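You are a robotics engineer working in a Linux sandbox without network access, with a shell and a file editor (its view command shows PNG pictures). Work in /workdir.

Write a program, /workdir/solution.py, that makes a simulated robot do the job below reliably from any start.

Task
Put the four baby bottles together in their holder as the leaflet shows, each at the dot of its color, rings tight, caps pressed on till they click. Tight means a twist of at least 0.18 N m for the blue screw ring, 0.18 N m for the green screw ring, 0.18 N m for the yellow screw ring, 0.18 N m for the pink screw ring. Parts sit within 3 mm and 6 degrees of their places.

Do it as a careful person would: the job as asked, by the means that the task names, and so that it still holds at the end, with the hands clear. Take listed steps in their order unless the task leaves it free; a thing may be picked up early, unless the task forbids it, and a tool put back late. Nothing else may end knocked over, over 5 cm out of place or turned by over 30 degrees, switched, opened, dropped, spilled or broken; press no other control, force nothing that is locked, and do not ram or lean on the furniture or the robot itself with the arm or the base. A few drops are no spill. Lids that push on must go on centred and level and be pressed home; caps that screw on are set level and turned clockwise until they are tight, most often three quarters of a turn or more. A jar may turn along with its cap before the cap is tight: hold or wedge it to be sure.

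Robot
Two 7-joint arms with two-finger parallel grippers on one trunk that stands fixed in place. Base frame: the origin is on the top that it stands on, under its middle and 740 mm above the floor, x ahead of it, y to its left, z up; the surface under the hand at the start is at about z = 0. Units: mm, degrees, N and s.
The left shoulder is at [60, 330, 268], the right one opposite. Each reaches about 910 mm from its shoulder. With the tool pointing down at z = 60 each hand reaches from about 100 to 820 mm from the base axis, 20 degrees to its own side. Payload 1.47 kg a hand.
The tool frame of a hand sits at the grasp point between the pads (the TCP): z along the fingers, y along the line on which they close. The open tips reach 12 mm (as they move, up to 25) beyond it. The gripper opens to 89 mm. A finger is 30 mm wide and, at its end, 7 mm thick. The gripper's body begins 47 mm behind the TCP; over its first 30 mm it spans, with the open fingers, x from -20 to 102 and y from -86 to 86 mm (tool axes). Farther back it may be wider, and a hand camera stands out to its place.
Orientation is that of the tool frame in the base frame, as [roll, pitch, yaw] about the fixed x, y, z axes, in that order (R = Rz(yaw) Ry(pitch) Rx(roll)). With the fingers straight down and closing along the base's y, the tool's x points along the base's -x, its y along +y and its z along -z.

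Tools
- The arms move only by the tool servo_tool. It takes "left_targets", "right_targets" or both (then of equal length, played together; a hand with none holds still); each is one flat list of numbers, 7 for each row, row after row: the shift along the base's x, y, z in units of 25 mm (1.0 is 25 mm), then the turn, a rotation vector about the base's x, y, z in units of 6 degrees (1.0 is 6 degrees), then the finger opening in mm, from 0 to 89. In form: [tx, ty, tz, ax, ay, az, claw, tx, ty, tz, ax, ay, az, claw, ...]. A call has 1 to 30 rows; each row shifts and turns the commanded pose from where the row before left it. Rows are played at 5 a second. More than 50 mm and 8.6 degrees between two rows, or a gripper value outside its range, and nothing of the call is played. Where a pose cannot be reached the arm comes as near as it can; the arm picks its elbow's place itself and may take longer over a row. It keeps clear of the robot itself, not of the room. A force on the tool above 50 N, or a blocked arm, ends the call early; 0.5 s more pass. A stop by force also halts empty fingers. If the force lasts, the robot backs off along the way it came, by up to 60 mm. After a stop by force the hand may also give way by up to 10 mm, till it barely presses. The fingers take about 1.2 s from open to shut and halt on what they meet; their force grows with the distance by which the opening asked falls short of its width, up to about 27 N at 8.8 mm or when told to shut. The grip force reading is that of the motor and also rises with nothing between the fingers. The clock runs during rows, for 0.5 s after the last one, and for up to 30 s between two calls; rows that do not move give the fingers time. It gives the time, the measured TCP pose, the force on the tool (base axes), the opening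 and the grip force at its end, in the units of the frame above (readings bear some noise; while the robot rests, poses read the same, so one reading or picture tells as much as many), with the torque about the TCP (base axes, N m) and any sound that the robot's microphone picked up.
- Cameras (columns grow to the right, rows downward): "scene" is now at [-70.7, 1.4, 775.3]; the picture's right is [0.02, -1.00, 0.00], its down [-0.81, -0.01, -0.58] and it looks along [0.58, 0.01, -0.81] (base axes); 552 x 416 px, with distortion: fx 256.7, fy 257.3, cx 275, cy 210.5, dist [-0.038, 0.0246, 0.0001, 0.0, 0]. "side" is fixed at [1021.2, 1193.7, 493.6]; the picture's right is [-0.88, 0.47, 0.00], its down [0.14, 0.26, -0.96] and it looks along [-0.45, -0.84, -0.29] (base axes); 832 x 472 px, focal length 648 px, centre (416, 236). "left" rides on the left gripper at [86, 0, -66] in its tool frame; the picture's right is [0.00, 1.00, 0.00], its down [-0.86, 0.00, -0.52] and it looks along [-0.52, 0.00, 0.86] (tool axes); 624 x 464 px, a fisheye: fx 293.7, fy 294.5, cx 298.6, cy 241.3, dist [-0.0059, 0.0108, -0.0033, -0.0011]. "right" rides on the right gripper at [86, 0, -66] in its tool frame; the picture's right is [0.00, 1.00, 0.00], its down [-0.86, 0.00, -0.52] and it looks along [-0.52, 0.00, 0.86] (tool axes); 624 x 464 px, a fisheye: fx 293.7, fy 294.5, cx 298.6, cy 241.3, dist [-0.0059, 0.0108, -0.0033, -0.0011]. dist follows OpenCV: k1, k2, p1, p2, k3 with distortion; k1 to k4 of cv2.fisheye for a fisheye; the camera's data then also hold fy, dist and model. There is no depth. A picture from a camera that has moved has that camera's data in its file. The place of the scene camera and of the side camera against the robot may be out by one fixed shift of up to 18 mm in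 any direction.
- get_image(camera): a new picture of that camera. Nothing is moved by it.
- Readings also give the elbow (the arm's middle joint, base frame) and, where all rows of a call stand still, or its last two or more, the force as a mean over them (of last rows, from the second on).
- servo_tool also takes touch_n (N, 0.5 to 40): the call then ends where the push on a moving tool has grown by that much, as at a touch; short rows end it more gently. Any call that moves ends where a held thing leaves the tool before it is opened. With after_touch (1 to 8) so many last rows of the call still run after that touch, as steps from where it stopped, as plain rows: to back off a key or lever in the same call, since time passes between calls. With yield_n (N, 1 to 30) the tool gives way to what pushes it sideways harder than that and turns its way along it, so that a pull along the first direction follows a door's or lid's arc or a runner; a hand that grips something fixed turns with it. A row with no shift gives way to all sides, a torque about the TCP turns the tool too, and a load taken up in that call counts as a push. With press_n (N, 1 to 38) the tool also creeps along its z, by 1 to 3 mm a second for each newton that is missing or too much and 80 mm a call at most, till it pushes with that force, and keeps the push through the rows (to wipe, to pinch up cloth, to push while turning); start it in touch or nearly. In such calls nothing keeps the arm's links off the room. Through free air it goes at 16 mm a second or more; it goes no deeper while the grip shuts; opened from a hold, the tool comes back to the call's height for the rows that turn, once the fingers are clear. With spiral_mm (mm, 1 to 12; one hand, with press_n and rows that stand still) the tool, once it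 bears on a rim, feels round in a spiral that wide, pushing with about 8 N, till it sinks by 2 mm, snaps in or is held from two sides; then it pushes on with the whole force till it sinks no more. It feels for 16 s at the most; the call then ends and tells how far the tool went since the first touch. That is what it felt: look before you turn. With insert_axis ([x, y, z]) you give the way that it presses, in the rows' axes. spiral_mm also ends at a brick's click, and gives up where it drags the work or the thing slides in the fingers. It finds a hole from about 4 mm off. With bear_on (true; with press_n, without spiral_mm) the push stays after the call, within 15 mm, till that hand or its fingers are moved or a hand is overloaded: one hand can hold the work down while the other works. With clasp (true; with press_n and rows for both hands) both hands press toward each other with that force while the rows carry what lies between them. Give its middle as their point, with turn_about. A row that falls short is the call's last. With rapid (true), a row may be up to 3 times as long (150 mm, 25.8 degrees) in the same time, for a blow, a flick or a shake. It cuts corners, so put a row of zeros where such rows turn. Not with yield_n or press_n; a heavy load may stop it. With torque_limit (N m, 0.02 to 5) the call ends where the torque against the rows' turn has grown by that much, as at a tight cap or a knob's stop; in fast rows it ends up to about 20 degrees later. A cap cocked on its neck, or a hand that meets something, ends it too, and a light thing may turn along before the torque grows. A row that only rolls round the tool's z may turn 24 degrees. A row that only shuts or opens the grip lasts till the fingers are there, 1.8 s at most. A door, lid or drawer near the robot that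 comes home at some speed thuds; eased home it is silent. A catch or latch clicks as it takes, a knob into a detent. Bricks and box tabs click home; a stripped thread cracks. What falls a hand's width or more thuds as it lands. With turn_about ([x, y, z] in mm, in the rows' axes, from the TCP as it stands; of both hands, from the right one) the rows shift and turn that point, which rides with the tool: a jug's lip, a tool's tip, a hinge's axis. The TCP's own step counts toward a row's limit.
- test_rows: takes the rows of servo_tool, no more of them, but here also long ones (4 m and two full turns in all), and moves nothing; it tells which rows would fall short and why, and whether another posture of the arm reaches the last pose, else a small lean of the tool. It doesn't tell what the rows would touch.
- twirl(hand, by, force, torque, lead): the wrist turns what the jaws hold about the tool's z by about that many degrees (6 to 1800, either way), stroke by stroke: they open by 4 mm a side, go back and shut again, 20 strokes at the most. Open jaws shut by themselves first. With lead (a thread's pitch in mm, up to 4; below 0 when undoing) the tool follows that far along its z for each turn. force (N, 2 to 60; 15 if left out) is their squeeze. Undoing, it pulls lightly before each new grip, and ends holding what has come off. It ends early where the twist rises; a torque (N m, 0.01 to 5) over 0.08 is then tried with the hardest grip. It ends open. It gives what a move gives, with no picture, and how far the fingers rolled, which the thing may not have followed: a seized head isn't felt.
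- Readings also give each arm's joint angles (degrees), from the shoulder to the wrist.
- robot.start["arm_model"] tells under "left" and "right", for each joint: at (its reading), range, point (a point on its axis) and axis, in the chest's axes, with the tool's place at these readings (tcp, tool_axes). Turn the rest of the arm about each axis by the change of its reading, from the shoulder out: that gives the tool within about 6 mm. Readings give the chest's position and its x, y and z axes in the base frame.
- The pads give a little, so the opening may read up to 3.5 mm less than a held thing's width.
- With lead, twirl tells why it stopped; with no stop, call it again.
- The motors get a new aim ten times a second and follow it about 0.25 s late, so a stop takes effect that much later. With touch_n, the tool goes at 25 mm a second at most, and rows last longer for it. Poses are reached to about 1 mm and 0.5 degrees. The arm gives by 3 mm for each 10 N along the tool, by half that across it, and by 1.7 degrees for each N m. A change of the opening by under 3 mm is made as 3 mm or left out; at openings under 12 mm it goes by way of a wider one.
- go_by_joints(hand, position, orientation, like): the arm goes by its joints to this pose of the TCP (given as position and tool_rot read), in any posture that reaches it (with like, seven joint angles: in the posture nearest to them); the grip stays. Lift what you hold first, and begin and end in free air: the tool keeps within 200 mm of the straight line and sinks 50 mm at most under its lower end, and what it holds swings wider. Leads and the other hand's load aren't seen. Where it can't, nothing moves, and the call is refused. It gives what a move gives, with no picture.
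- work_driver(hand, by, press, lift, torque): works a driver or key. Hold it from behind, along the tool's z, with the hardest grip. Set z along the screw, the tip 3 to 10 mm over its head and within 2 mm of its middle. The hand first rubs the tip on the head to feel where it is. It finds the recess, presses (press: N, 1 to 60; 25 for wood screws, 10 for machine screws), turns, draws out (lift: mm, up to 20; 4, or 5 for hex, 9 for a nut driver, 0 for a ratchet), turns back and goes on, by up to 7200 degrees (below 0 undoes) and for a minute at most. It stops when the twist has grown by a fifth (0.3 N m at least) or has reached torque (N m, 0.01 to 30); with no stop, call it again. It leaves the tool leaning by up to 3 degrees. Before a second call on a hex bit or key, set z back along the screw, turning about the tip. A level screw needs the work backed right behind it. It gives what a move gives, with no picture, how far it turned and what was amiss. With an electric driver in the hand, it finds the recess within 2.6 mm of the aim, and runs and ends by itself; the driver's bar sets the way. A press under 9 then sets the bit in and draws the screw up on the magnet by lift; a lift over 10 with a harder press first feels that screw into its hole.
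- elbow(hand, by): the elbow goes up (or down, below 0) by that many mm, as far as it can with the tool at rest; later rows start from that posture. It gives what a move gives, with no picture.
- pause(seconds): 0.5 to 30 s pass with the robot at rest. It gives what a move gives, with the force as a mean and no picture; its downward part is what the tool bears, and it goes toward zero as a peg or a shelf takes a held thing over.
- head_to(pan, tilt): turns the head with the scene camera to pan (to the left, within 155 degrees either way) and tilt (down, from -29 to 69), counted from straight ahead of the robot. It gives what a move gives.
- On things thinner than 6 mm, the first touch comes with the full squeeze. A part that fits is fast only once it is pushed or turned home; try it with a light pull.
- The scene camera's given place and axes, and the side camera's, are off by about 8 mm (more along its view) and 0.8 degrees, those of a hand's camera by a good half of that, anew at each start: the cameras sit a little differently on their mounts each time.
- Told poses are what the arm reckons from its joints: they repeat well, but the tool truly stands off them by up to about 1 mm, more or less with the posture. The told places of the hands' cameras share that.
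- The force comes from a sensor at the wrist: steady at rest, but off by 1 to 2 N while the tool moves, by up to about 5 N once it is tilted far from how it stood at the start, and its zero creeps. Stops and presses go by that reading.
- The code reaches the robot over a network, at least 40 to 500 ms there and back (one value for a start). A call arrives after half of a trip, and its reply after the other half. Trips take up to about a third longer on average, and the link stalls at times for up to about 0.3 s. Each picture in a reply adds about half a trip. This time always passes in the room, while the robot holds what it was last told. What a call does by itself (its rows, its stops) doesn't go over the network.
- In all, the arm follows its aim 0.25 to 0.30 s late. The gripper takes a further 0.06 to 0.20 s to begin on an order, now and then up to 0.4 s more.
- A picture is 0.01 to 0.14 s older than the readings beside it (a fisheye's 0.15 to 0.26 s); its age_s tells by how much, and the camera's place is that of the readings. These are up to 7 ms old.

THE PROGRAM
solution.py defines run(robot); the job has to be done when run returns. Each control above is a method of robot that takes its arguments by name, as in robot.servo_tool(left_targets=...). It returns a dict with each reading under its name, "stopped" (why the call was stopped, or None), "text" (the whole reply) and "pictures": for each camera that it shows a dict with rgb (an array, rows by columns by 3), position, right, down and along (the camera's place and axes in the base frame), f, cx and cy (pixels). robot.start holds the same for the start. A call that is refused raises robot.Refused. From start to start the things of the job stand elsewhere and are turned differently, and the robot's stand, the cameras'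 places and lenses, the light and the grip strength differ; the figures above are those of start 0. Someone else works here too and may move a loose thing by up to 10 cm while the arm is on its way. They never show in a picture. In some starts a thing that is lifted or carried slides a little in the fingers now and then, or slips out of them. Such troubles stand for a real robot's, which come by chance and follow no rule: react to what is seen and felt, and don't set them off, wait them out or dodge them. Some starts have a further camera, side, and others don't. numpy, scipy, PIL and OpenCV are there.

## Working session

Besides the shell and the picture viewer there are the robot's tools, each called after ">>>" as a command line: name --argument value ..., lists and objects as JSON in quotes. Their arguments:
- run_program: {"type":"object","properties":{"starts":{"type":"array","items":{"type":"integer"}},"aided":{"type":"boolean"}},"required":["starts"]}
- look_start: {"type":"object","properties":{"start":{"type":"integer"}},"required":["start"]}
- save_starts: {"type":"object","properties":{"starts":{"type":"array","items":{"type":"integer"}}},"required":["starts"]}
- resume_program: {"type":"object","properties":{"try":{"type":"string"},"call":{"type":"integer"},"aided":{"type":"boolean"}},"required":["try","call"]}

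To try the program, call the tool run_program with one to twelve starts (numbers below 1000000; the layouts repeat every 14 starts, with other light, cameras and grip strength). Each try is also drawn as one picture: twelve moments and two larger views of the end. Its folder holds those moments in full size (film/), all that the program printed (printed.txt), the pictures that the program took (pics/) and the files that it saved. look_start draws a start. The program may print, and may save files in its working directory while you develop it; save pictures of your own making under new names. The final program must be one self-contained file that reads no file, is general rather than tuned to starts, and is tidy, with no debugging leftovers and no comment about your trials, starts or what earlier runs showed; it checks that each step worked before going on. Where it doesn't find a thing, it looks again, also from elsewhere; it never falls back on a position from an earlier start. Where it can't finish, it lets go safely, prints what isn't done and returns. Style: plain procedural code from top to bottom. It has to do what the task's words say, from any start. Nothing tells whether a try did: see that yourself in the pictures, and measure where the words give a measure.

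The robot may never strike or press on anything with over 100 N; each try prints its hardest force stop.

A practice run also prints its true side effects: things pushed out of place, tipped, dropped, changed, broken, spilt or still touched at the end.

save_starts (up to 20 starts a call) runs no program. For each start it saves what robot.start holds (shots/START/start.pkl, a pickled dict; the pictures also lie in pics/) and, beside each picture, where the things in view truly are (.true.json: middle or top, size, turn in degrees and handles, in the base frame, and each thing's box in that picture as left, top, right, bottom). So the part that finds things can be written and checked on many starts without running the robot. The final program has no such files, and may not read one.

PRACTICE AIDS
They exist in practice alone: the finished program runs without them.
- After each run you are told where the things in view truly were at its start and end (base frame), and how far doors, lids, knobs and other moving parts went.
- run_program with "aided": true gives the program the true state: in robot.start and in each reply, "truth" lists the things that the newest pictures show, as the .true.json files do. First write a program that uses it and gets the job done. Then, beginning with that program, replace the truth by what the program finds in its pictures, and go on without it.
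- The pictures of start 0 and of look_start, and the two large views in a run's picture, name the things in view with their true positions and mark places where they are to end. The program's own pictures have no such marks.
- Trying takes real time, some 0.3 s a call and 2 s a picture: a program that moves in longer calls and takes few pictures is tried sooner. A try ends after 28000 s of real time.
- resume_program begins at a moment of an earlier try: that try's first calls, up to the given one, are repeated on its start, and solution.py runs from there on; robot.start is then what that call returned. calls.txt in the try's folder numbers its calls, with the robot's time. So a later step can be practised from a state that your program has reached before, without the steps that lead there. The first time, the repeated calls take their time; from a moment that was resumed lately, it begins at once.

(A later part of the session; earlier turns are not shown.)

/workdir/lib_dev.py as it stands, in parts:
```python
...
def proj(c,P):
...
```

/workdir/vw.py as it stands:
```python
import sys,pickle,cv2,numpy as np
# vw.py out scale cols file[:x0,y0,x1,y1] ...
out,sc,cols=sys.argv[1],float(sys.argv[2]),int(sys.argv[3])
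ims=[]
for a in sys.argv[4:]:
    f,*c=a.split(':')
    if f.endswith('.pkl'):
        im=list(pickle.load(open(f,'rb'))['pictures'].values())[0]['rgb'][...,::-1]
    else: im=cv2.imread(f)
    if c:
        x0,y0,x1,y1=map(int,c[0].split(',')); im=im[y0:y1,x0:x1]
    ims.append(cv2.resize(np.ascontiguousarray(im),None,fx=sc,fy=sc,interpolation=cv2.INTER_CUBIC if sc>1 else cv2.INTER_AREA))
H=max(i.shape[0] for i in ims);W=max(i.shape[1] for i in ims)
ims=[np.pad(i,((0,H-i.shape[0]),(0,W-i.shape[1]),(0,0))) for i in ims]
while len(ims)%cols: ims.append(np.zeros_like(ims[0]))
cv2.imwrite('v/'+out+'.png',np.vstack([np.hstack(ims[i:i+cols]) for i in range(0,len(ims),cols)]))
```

View /workdir/start0/pics/000_scene.png

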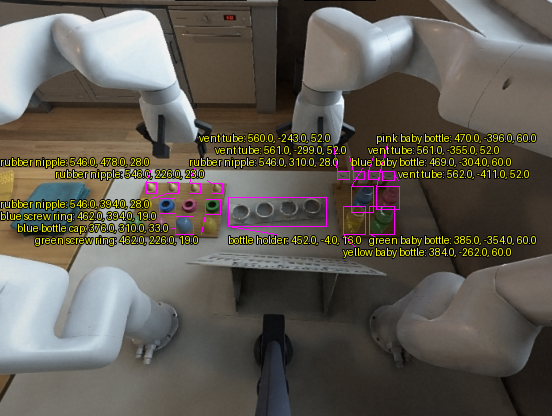

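```bash
cd /workdir; cat runs/017_start4/log.txt | cut -c1-200; cat runs/017_start5/log.txt | cut -c1-260; ls runs shots runs/017_start4 runs/017_start4/pics
```

```text
cal left [470. -91. 230.] 69.0 err [ 0.  -0.3 -0.8] [47.4, 23.2, -1.9, 86.1, 0.7, 71.0, 114.3] [172.1, 210.9, 517.0]
cal left [470. -91. 230.] -71.0 err [0.5 0.6 0.2] [31.4, 23.7, 18.0, 86.5, -7.6, 70.9, -20.2] [191.1, 231.1, 516.0]
cal left [470. -91. 130.] -1.0 err [-0.7 -1.1  0.5] [39.1, 28.1, 8.1, 95.8, -4.4, 56.3, 47.6] [198.0, 207.9, 502.1]
ring left [462. 126. 100.] 0 err [ 0.   0.3 -0.5] [24.8, 7.4, 2.1, 131.1, -0.5, 41.5, 27.2] [141.1, 291.0, 551.9]
ring left [462. 378. 100.] 0 err [-0.3  0.  -0.3] [12.9, -0.3, -19.7, 140.8, -0.3, 39.5, -6.6] [109.9, 336.8, 561.1]
cap left [376. 126. 115.] 0 err [0.  0.1 0.9] [25.5, -7.6, 7.4, 145.6, 1.4, 42.1, 31.7] [69.1, 317.9, 565.0]
cap left [376. 378. 115.] 0 err [-0.1 -0.2 -0.3] [12.7, -20.1, -22.2, 156.2, -10.8, 43.1, -0.5] [11.1, 361.0, 560.0]
nipple left [546. 126. 105.] 0 err [ 0.4  0.7 -0.6] [25.6, 19.4, -3.1, 113.4, 1.4, 47.1, 22.1] [194.1, 268.9, 526.9]
nipple left [546. 378. 105.] 0 err [-0.4 -0.1  0.7] [10.6, 13.4, -16.8, 122.5, 5.6, 44.7, -9.9] [178.1, 323.1, 541.1]
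cal right [ 468. -171.  230.] 69.0 err [ 0.5 -0.1  0.4] [53.2, -6.7, -30.7, 122.9, -4.0, 63.0, -44.1] [87.9, -337.0, 564.1]
cal right [ 468. -171.  230.] -71.0 err [ 0.4 -0.6  0. ] [41.3, -6.0, -19.3, 122.9, -2.4, 63.0, 94.1] [84.8, -331.0, 564.9]
cal right [ 468. -171.  130.] -1.0 err [0.7 0.8 0. ] [48.2, 2.3, -26.8, 132.0, 1.1, 46.0, 21.6] [116.9, -301.9, 559.1]
bottle right [ 376. -357.  175.] 0 err [-0.2 -0.5 -0.4] [34.8, -33.6, -37.8, 150.6, -22.9, 59.2, 14.0] [-26.1, -428.9, 534.7]
bottle right [ 377. -449.  175.] 0 err [-0.6  0.   0.6] [31.6, -33.1, -48.6, 146.1, -28.2, 60.8, 2.9] [-31.1, -431.9, 532.1]
bottle right [ 460. -400.  175.] 0 err [ 0.7  0.  -0.2] [45.1, -13.7, -53.1, 134.8, -13.6, 54.4, 0.9] [61.9, -386.9, 559.8]
tube right [ 553. -507.  165.] 0 err [-0.7  0.1  0.3] [31.5, 23.5, -57.5, 109.6, 23.0, 59.3, -35.8] [204.9, -292.9, 525.0]
tube right [ 551. -339.  165.] 0 err [ 0.1  0.1 -0.6] [52.0, 13.9, -56.0, 117.8, 14.0, 55.2, -11.2] [155.0, -279.0, 544.9]
cal left [ 233. -212.  230.] 70.0 err [0.2 0.2 0.5] [53.6, 20.2, 22.2, 92.1, -7.7, 69.1, 147.4] [131.0, 200.1, 525.9]
cal left [ 233. -212.  230.] -70.0 err [-0.2 -0.1  1. ] [38.8, 23.7, 41.1, 91.8, -16.4, 70.5, 13.1] [157.9, 206.8, 521.0]
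cal left [ 233. -212.  130.] 0.0 err [-0.2  0.2 -0.7] [48.5, 27.2, 27.7, 100.8, -14.6, 55.7, 81.7] [157.9, 182.9, 507.1]
cal right [ 233. -292.  230.] 70.0 err [-0.2  0.2 -0.2] [0.0, -67.4, 8.7, 162.0, 7.9, 85.1, -67.6] [-191.0, -322.0, 428.1]
cal right [ 233. -292.  230.] -70.0 err [-0.1 -0.7 -0.1] [-44.1, -83.3, 32.0, 159.0, 32.7, 101.1, 37.3] [-126.0, -110.9, 345.9]
cal right [ 233. -292.  130.] 0.0 err [-0.2  0.1  0.4] [-16.2, -73.0, 32.8, 176.3, 32.2, 76.1, -14.1] [-189.0, -228.3, 396.1]
bottle right [ 142. -499.  175.] 0 err [ 0.2  0.9 -0.6] [-46.7, -65.7, -15.9, 169.9, -14.9, 75.4, -49.6] [-119.0, -160.0, 433.9]
bottle right [ 136. -591.  175.] 0 err [ 0.3 -0.4  0.3] [-44.2, -42.2, -28.0, 157.8, -20.8, 62.5, -55.7] [-74.0, -233.9, 516.1]
bottle right [ 223. -549.  175.] 0 err [-0.7  0.1  0.2] [-37.3, -38.9, -15.5, 158.4, -11.2, 59.9, -43.8] [-64.1, -254.0, 528.0]
tube right [ 307. -663.  165.] 0 err [-0.1 -0.2 -0.2] [-31.8, -6.2, -21.3, 134.4, -2.8, 51.4, -51.2] [64.2, -355.1, 565.2]
tube right [ 319. -495.  165.] 0 err [ 0.5  0.  -0.4] [-26.7, -28.0, -5.7, 154.2, -3.3, 53.7, -29.8] [-23.8, -294.0, 551.0]
ring right [212. -24. 100.] 0 err [-0.3  0.7  0.4] [0.6, -25.7, 65.1, 151.2, 33.7, 45.6, 38.2] [-48.0, -282.9, 542.2]
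ring right [212. 228. 100.] 0 err [ 0.4 -1.1 -0.7] [-61.3, -43.1, 124.9, 98.0, 39.9, 60.8, 50.1] [-9.0, -115.1, 461.9]
cap right [126. -24. 115.] 0 err [0.1 0.6 1.3] [21.1, -35.9, 58.4, 154.9, 38.8, 53.0, 48.0] [-96.0, -341.9, 520.9]
low right [126. -24.  70.] 0 err [ 0.1  0.3 -0.5] [15.6, -26.8, 68.0, 157.6, 40.0, 40.5, 48.6] [-62.9, -314.0, 538.0]
cap the right hand did not get to [126. 228. 115.]: out of reach hed as far as the arm can: row 10 (row 10: the arm would meet the other arm; short by 9.0 mm and 0.0 degrees)
right joints allow a turn about the tool's z of: [110.0, 0.0]
chest position: [0.2, -0.0, 268.1]
chest axes: [[1.0, 0.0, 0.0], [0.0, 1.0, 0.0], [0.0, 0.0, 1.0]]
head pan, tilt: [-18.2, 64.5]
cap right [126. 228. 115.] 0 err [  4.8 -81.5 115.3] [-19.9, -14.6, 95.9, 113.7, 15.9, 65.4, 69.5] [2.9, -253.8, 550.2]
low the right hand did not get to [126. 228.  70.]: out of reach ched as far as the arm can: row 2 (row 2: the arm would meet the other arm; short by 36.0 mm and 0.0 degrees)
right joints allow a turn about the tool's z of: [110.0, 0.0]
chest position: [0.2, -0.0, 268.1]
chest axes: [[1.0, 0.0, 0.0], [0.0, 1.0, 0.0], [0.0, 0.0, 1.0]]
head pan, tilt: [-18.2, 64.5]
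low right [126. 228.  70.] 0 err [  5.  -81.5 159.7] [-21.2, -15.0, 96.9, 113.2, 16.3, 66.0, 69.2] [1.9, -252.1, 549.1]
nipple right [296. -24. 105.] 0 err [ 0.8  0.2 -0.1] [-7.3, -8.2, 59.8, 144.0, 11.4, 40.6, 43.5] [50.0, -282.9, 561.9]
nipple right [296. 228. 105.] 0 err [-1.  -0.5 -0.3] [30.2, 44.7, 49.3, 89.7, -36.7, 63.2, 88.6] [239.1, -179.0, 452.0]
well right [ 192. -381.  200.] 0 err [0.6 0.6 0.2] [-26.8, -79.2, 4.2, 170.0, 4.1, 89.3, -26.1] [-186.0, -200.8, 373.9]
well low the right hand did not get to [ 192. -381.   80.]: stopped in row 5 (right hand): the arm was blocked (upper arm on something outside); the commanded pose is now the measured one  -0.0, 268.1]
chest axes: [[1.0, 0.0, 0.0], [0.0, 1.0, 0.0], [0.0, 0.0, 1.0]]
head pan, tilt: [-18.2, 64.5]
hardest press of base, trunk or arm so far: 47 N
stops so far: 1
stopped in row 5 (right hand): the arm was blocked (upper arm on something outside); the commanded pose is now the measured one
well low right [ 192. -381.   80.] 0 err [ 0.7 -1.4 66.5] [-0.3, -82.3, -21.2, 177.6, -20.7, 86.1, -0.9] [-224.1, -348.0, 356.1]
well+ the right hand did not get to [ 192. -381.  135.]: stopped in row 4 (right hand): the arm was blocked (upper arm on something outside); the commanded pose is now the measured one  -0.0, 268.1]
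chest axes: [[1.0, 0.0, 0.0], [0.0, 1.0, 0.0], [0.0, 0.0, 1.0]]
head pan, tilt: [-18.2, 64.5]
hardest press of base, trunk or arm so far: 56 N
stops so far: 2
stopped in row 4 (right hand): the arm was blocked (upper arm on something outside); the commanded pose is now the measured one
well+ right [ 192. -381.  135.] 53.87528085392752 err [ 2.1 -1.4 18.1] [3.1, -83.1, -22.4, 176.4, -22.3, 87.6, -9.7] [-223.9, -365.2, 350.8]
well- right [ 192. -381.  135.] -96.12471914607248 err [ 0.3 -0.3  0.5] [-10.3, -83.7, -12.6, 181.1, -12.7, 82.8, 82.4] [-222.8, -290.1, 351.0]
well the right hand did not get to [ 192. -295.  200.]: out of reach t's body; short by 14.0 mm and 0.0 degrees)
right joints allow a turn about the tool's z of: [0.0, -140.0]
chest position: [0.2, -0.0, 268.1]
chest axes: [[1.0, 0.0, 0.0], [0.0, 1.0, 0.0], [0.0, 0.0, 1.0]]
head pan, tilt: [-18.2, 64.5]
hardest press of base, trunk or arm so far: 56 N
stops so far: 2
well right [ 192. -295.  200.] 0 err [  0.4 -86.  -15.5] [-8.2, -81.1, -9.8, 172.6, -9.8, 88.5, 82.9] [-219.9, -299.1, 365.1]
well low the right hand did not get to [ 192. -295.   80.]: stopped in row 9 (right hand): the arm was blocked (upper arm on something outside); the commanded pose is now the measured one  -0.0, 268.1]
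chest axes: [[1.0, 0.0, 0.0], [0.0, 1.0, 0.0], [0.0, 0.0, 1.0]]
head pan, tilt: [-18.2, 64.5]
hardest press of base, trunk or arm so far: 84 N
stops so far: 3
stopped in row 9 (right hand): the arm was blocked (upper arm on something outside); the commanded pose is now the measured one
well low right [ 192. -295.   80.] 0 err [  6.9 -45.8  63.2] [15.1, -83.6, -19.1, 178.7, -19.3, 86.3, 62.9] [-210.9, -421.2, 350.0]
well+ right [ 192. -295.  135.] 89.85033829898423 err [-1.1 -1.7 -1.6] [-6.5, -88.9, 23.1, 181.0, 23.1, 88.5, -90.6] [-228.0, -276.1, 322.1]
well- the right hand did not get to [ 192. -295.  135.]: stopped in row 4 (right hand): the arm was blocked (upper arm on something outside); the commanded pose is now the measured one  -0.0, 268.1]
chest axes: [[1.0, 0.0, 0.0], [0.0, 1.0, 0.0], [0.0, 0.0, 1.0]]
head pan, tilt: [-18.2, 64.5]
hardest press of base, trunk or arm so far: 84 N
stops so far: 4
stopped in row 4 (right hand): the arm was blocked (upper arm on something outside); the commanded pose is now the measured one
well- right [ 192. -295.  135.] -60.149661701015766 err [ 1.2 -0.7  7.9] [-8.8, -86.2, 22.7, 178.7, 22.8, 88.6, -82.9] [-223.0, -266.2, 336.1]
well right [ 192. -123.  200.] 0 err [0.2 0.1 0.4] [14.1, -57.3, 35.9, 157.1, 30.5, 76.9, 27.6] [-164.0, -354.9, 462.0]
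well low right [ 192. -123.   80.] 0 err [-0.1 -0.3 -0.5] [15.0, -43.5, 52.6, 169.7, 45.3, 49.9, 25.6] [-123.0, -335.9, 503.0]
well+ right [ 192. -123.  135.] 132.47510971220896 err [ 0.2 -0.3  0.5] [39.3, -42.8, 19.6, 167.0, 16.2, 55.2, -87.7] [-77.0, -420.0, 515.8]
well- right [ 192. -123.  135.] -17.524890287791038 err [-0.4  0.5  0.9] [9.3, -57.8, 49.0, 164.0, 43.0, 69.1, 39.6] [-173.1, -327.9, 452.9]
runs:
002_start5
004_start0
005_start3
006_start3
007_start3
008_start3
009_start3
010_start3
011_start3
012_start3
013_start3
014_start3
015_start3
016_start3
017_start4
017_start5

runs/017_start4:
calls.txt
film
film.png
log.txt
pics
printed.txt
rec.pkl
solution.py

runs/017_start4/pics:
000_left.json
000_left.png
000_right.json
000_right.png
000_scene.json
000_scene.png
000_side.json
000_side.png
005_left.json
005_left.png
006_right.json
006_right.png
010_left.json
010_left.png
013_left.json
013_left.png
015_left.json
015_left.png
018_left.json
018_left.png
020_left.json
020_left.png
023_left.json
023_left.png
025_left.json
025_left.png
028_left.json
028_left.png
030_left.json
030_left.png
034_right.json
034_right.png
037_right.json
037_right.png
039_right.json
039_right.png
042_right.json
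042_right.png
044_right.json
044_right.png
047_right.json
047_right.png
049_right.json
049_right.png
052_right.json
052_right.png

shots:
0
1
10
100
1001
11
12
13
14
15
18
19
2
20005
21
26
3
33
4
47
5
6
61
7
8
9
```

```bash
cd /workdir; cat > vr.py <<'E'
import sys,pickle,cv2,numpy as np
# vr.py out scale cols rec.pkl idx...
out,sc,cols=sys.argv[1],float(sys.argv[2]),int(sys.argv[3])
T,rec=pickle.load(open(sys.argv[4],'rb'))
ims=[]
for i in map(int,sys.argv[5:]):
    im=np.ascontiguousarray(rec[i][2]['rgb'][...,::-1]); cv2.putText(im,f'{i} {rec[i][0]} {rec[i][1]}',(5,20),0,0.6,(0,0,255),2)
    ims.append(cv2.resize(im,None,fx=sc,fy=sc,interpolation=cv2.INTER_CUBIC if sc>1 else cv2.INTER_AREA))
while len(ims)%cols: ims.append(np.zeros_like(ims[0]))
cv2.imwrite('v/'+out+'.png',np.vstack([np.hstack(ims[i:i+cols]) for i in range(0,len(ims),cols)]))
E
python3 vr.py a 1 3 runs/017_start4/rec.pkl 0 1 2 3 4 5; python3 vr.py b 1 3 runs/017_start4/rec.pkl 7 9 14 15 17 18; python3 vw.py c 1.3 2 shots/5/pics/000_scene.png runs/017_start5/film/$(ls runs/017_start5/film | tail -1); ls shots/5/pics runs/017_start5/film
```

```text
runs/017_start5/film:
00_0s.png
01_12s.png
02_27s.png
03_44s.png
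04_57s.png
05_69s.png
06_75s.png
07_90s.png
08_107s.png
09_122s.png
10_136s.png
11_151s.png

shots/5/pics:
000_left.json
000_left.png
000_left.true.json
000_right.json
000_right.png
000_right.true.json
000_scene.json
000_scene.png
000_scene.true.json
000_side.json
000_side.png
000_side.true.json
```

View /workdir/v/a.png

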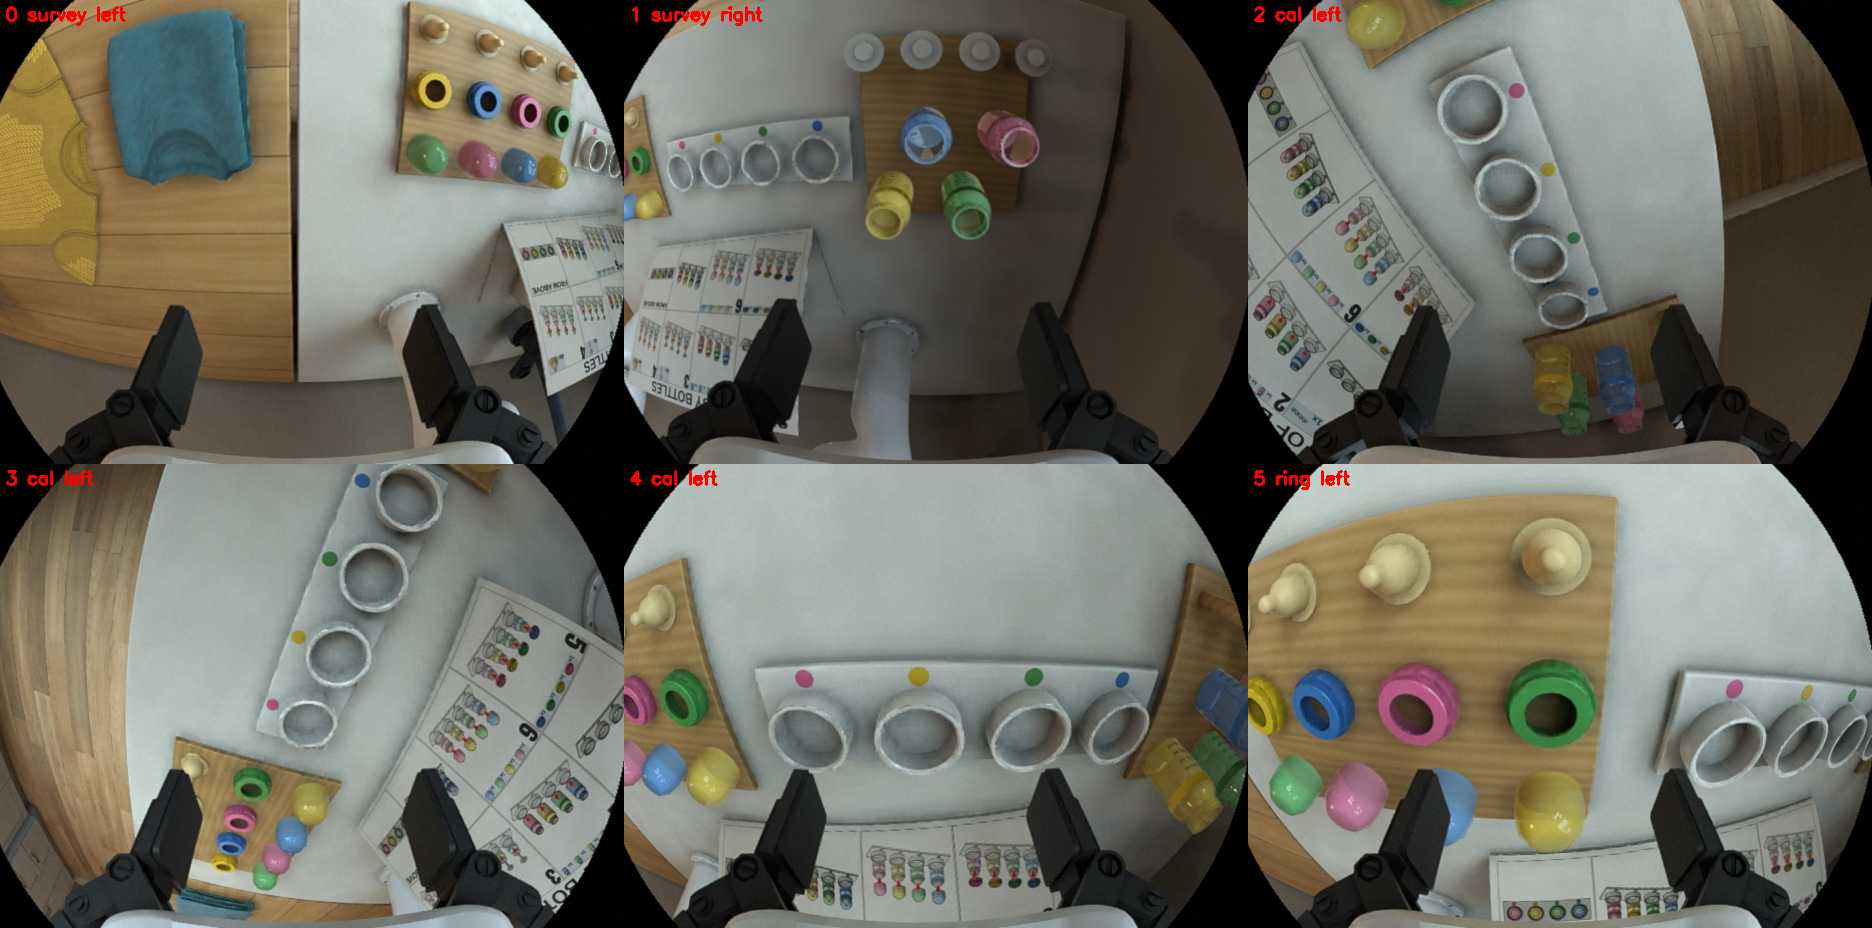

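View /workdir/v/b.png

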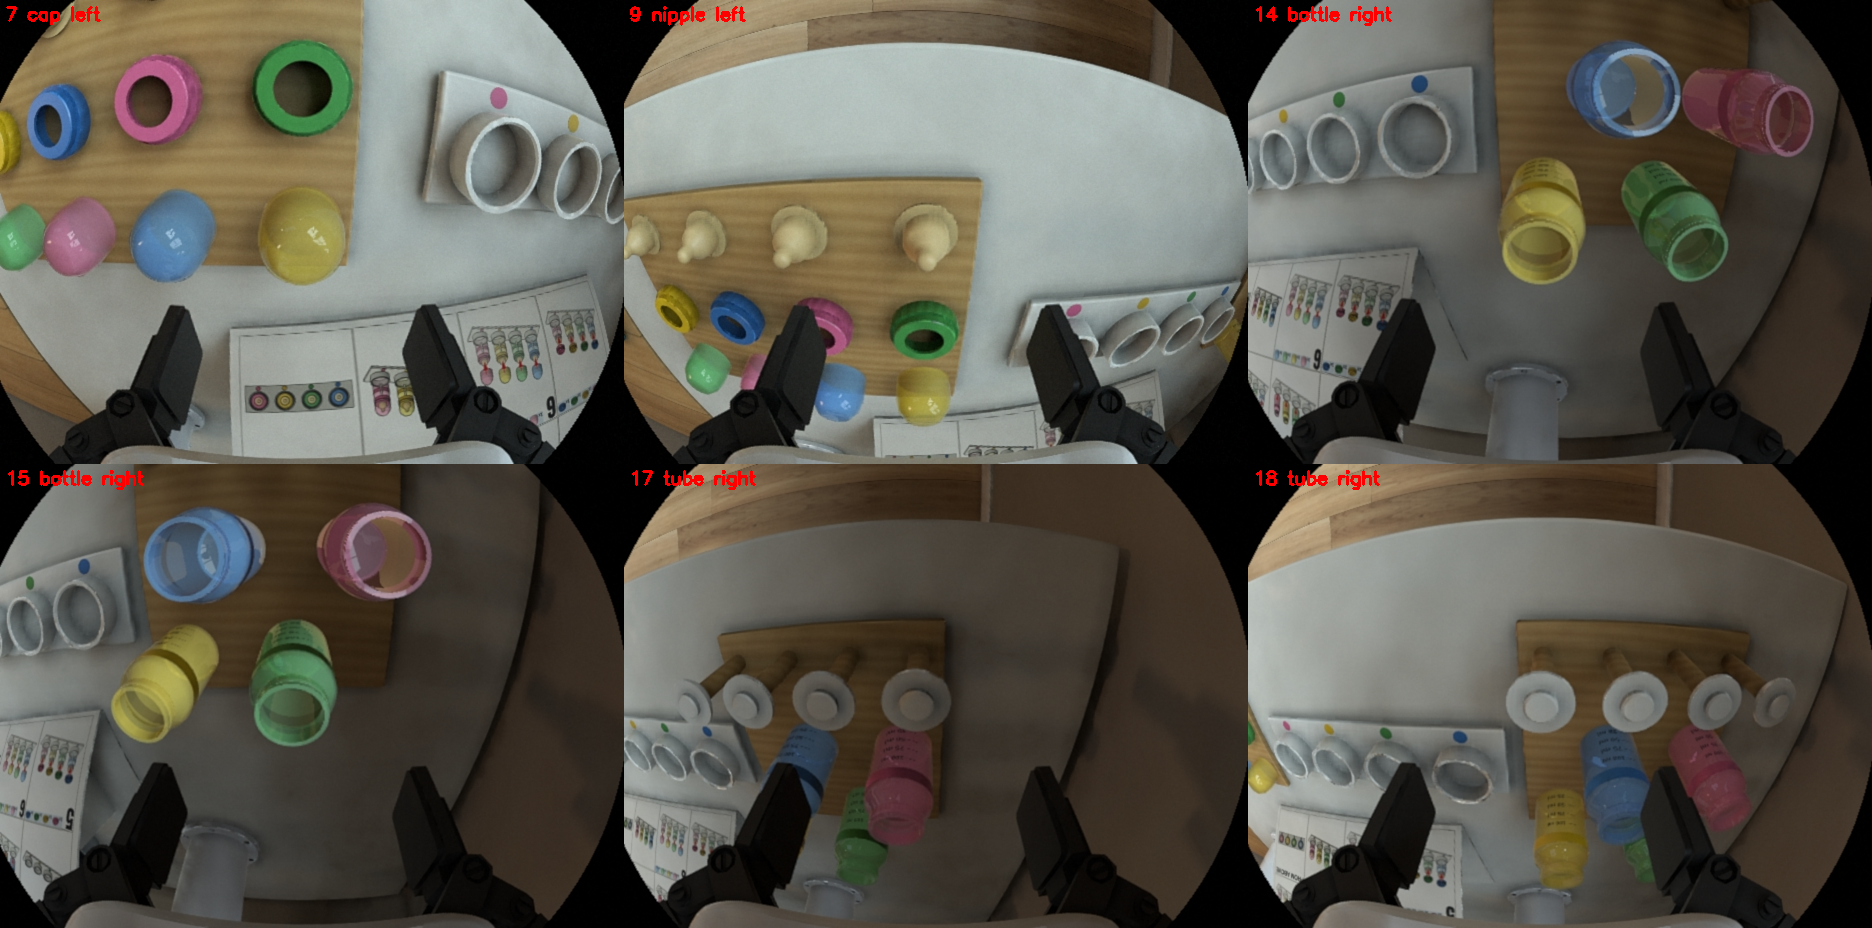

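View /workdir/runs/017_start5/film.png

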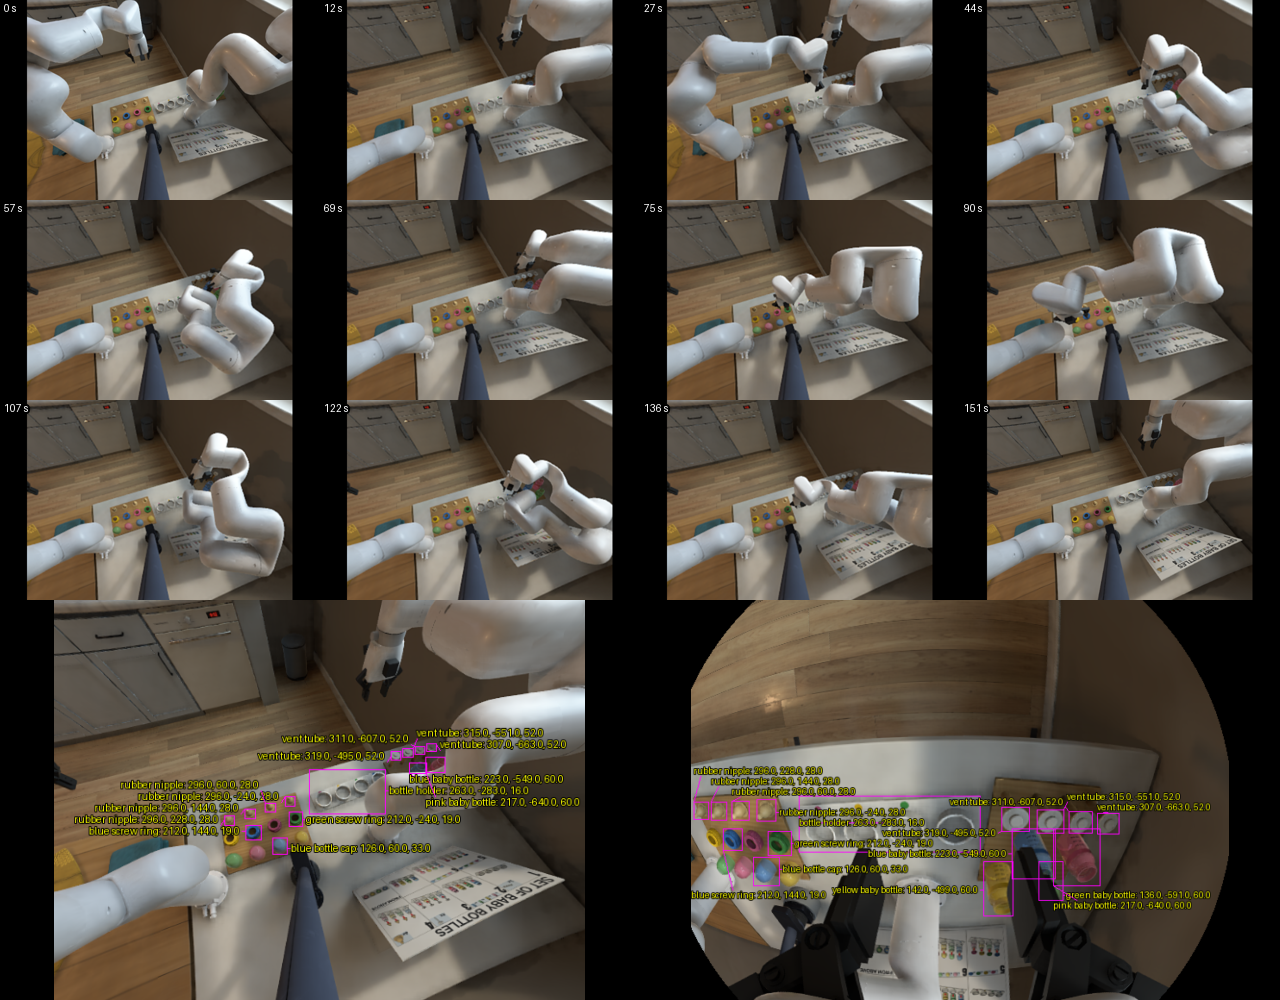

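```bash
cd /workdir; python3 vw.py a 0.5 6 $(for s in 0 1 2 3 6 7 8 9 10 11 12 13; do echo shots/$s/pics/000_left.png shots/$s/pics/000_right.png; done); python3 vr.py b 0.75 4 runs/017_start5/rec.pkl 0 1 2 3 4 5 6 7; python3 -c "
import json
for t in json.load(open('shots/0/pics/000_right.true.json')) if isinstance(json.load(open('shots/0/pics/000_right.true.json')),list) else json.load(open('shots/0/pics/000_right.true.json')).items(): print(str(t)[:300])
" | head -5
```

```text
('time_s', 0.0)
('things', [{'name': 'bottle holder', 'centre': [452.0, -4.0, 16.0], 'size': [344.0, 90.0, 32.0], 'yaw': 97.0, 'tilt': 0, 'foot_top_z': [0.0, 32.0], 'box': [234, 145, 462, 227]}, {'name': 'blue baby bottle', 'centre': [469.0, -304.0, 60.0], 'size': [54.0, 54.0, 100.0], 'yaw': 91.0, 'tilt': 0, 'foot_
```

View /workdir/v/a.png

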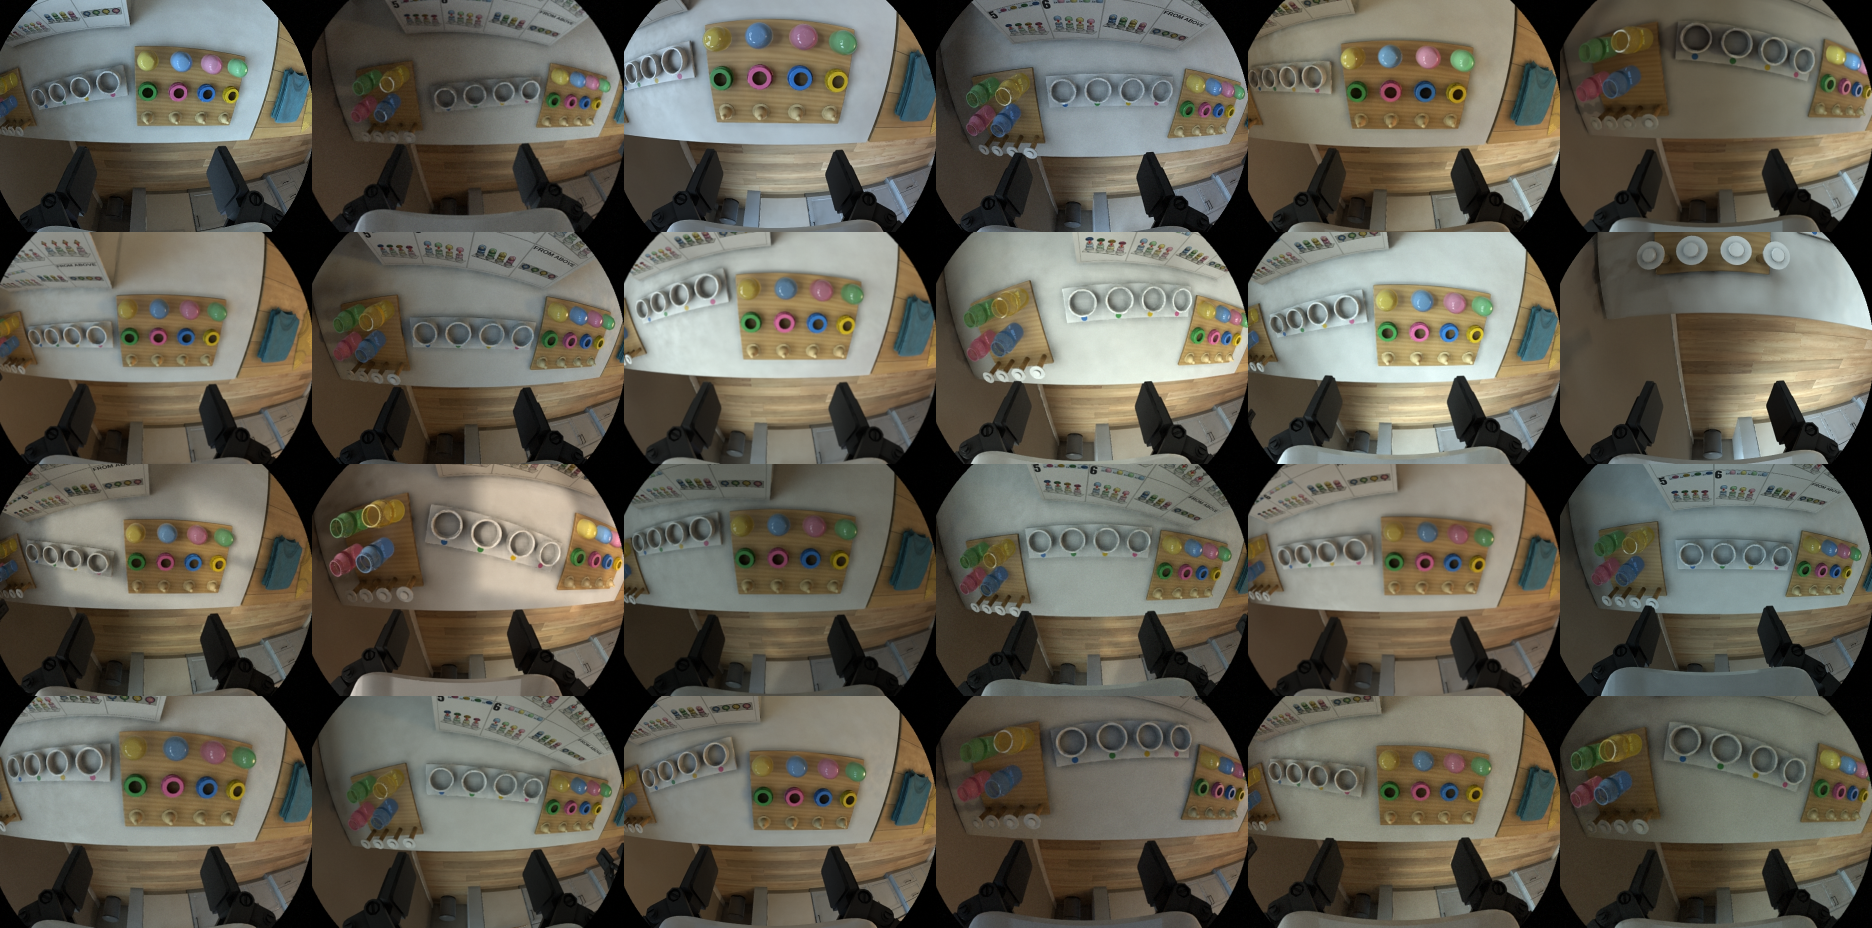

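View /workdir/v/b.png

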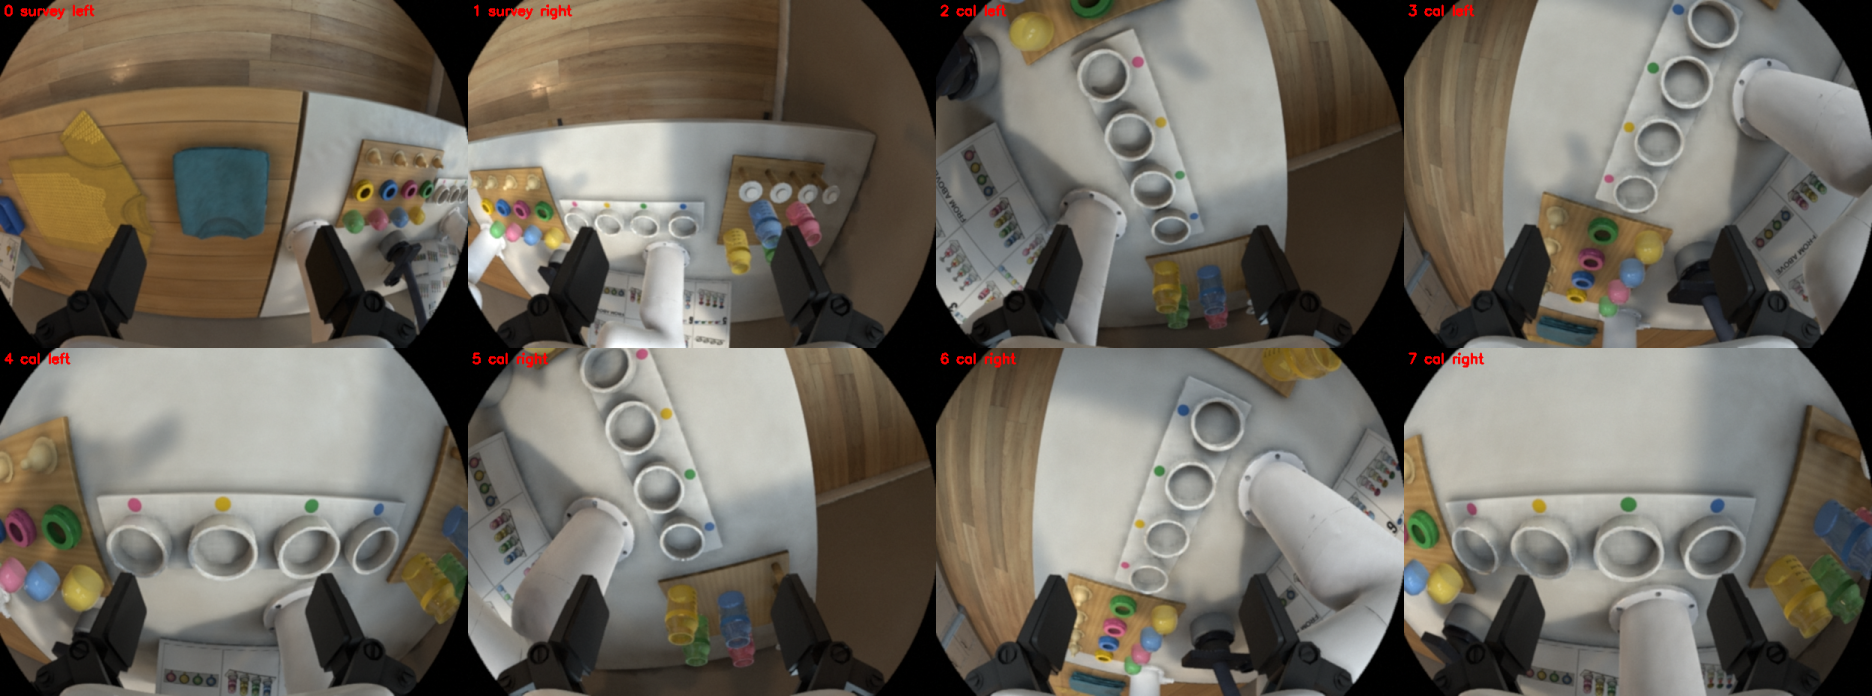

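```bash
cd /workdir; cat > data.py <<'E'
import pickle, json, glob, os, numpy as np, cv2
COL=('pink','yellow','green','blue')
def things(T):
    """name -> list of foot positions, with the unlisted rings and caps filled in from the grid"""
    out={}
    for n,ts in T.items():
        for t in ts:
            c=np.array([*t['centre'][:2],t['foot_top_z'][0]])
            if 'baby bottle' in n: out['bottle',n.split()[0]]=[c]
            elif 'tube' in n: out.setdefault(('tube',None),[]).append(c)
            elif 'nipple' in n: out.setdefault(('nipple',None),[]).append(c)
            elif 'holder' in n: out['holder']=(c,t['yaw'])
            elif n=='blue screw ring':
                for k,dy in zip(('green','pink','blue','yellow'),(-168,-84,0,84)): out['ring',k]=[c+[0,dy,0]]
                for k,dy in zip(('yellow','blue','pink','green'),(-168,-84,0,84)): out['cap',k]=[c+[-86,dy,0]]
    return out
def merge(lists):
    T={}
    for l in lists:
        for t in l:
            if all(np.linalg.norm(np.subtract(t['centre'],o['centre']))>20 for o in T.get(t['name'],[])): T.setdefault(t['name'],[]).append(t)
    return T
def shot(s):
    st=pickle.load(open(f'shots/{s}/start.pkl','rb'))
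    T=merge([json.load(open(f))['things'] for f in glob.glob(f'shots/{s}/pics/*.true.json')])
    return things(T),st
SHOTS=sorted(int(x) for x in os.listdir('shots'))
E
cat > t1.py <<'E'
from data import *
from lib_dev import proj
import matplotlib; matplotlib.use('Agg'); import matplotlib.pyplot as plt
fig,ax=plt.subplots(1,2,figsize=(18,9))
C={'pink':'m','yellow':'y','green':'g','blue':'b',None:'k'}
M={'ring':'o','cap':'^','bottle':'s','tube':'x','nipple':'+'}
for s in SHOTS:
    T,st=shot(s)
    for h in ('left','right'):
        c=st['pictures'][h]; L=np.log(cv2.GaussianBlur(c['rgb'].astype(np.float32),(0,0),1)+4)
        ch=np.stack([L[...,0]-L[...,1],L[...,2]-L[...,1]],-1)
        w=np.zeros(2); br=c['rgb'].min(2)>35
        for r in (0.3,0.2,0.12): w=np.median(ch[br&(np.linalg.norm(ch-w,axis=2)<r)],0)
        ax[1].plot(*w,'k.')
        def get(P):
            uv=proj(c,P).round().astype(int)
            if (uv<5).any() or (uv[:,0]>618).any() or (uv[:,1]>300).any() or (np.hypot(*(uv-[c['cx'],c['cy']]).T)>290).any(): return [np.nan]*2
            return np.median(ch[uv[:,1],uv[:,0]],0)-w
        a=np.arange(12)*np.pi/6; U=np.stack([np.cos(a),np.sin(a),0*a],1)
        for k,v in T.items():
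            if k=='holder':
                y=np.radians(v[1]); u=np.array([np.cos(y),np.sin(y),0]); n=np.array([np.sin(y),-np.cos(y),0])
                continue
            for p in v:
                r,z={'ring':(19,18),'cap':(12,30),'bottle':(14,45),'tube':(12,76),'nipple':(7,12)}[k[0]]
                ax[0].plot(*get(p+r*U+[0,0,z]),C[k[1]]+M[k[0]],mfc='none')
                if k==('ring','pink'): ax[0].plot(*get(p+5*U+[42,42,0]),'r.')
for a in ax: a.grid(); a.set_aspect(1)
plt.tight_layout(); plt.savefig('v/a.png',dpi=80)
E
python3 t1.py
```

```text
Traceback (most recent call last):
  File "/workdir/t1.py", line 3, in <module>
    import matplotlib; matplotlib.use('Agg'); import matplotlib.pyplot as plt
    ^^^^^^^^^^^^^^^^^
ModuleNotFoundError: No module named 'matplotlib'
```

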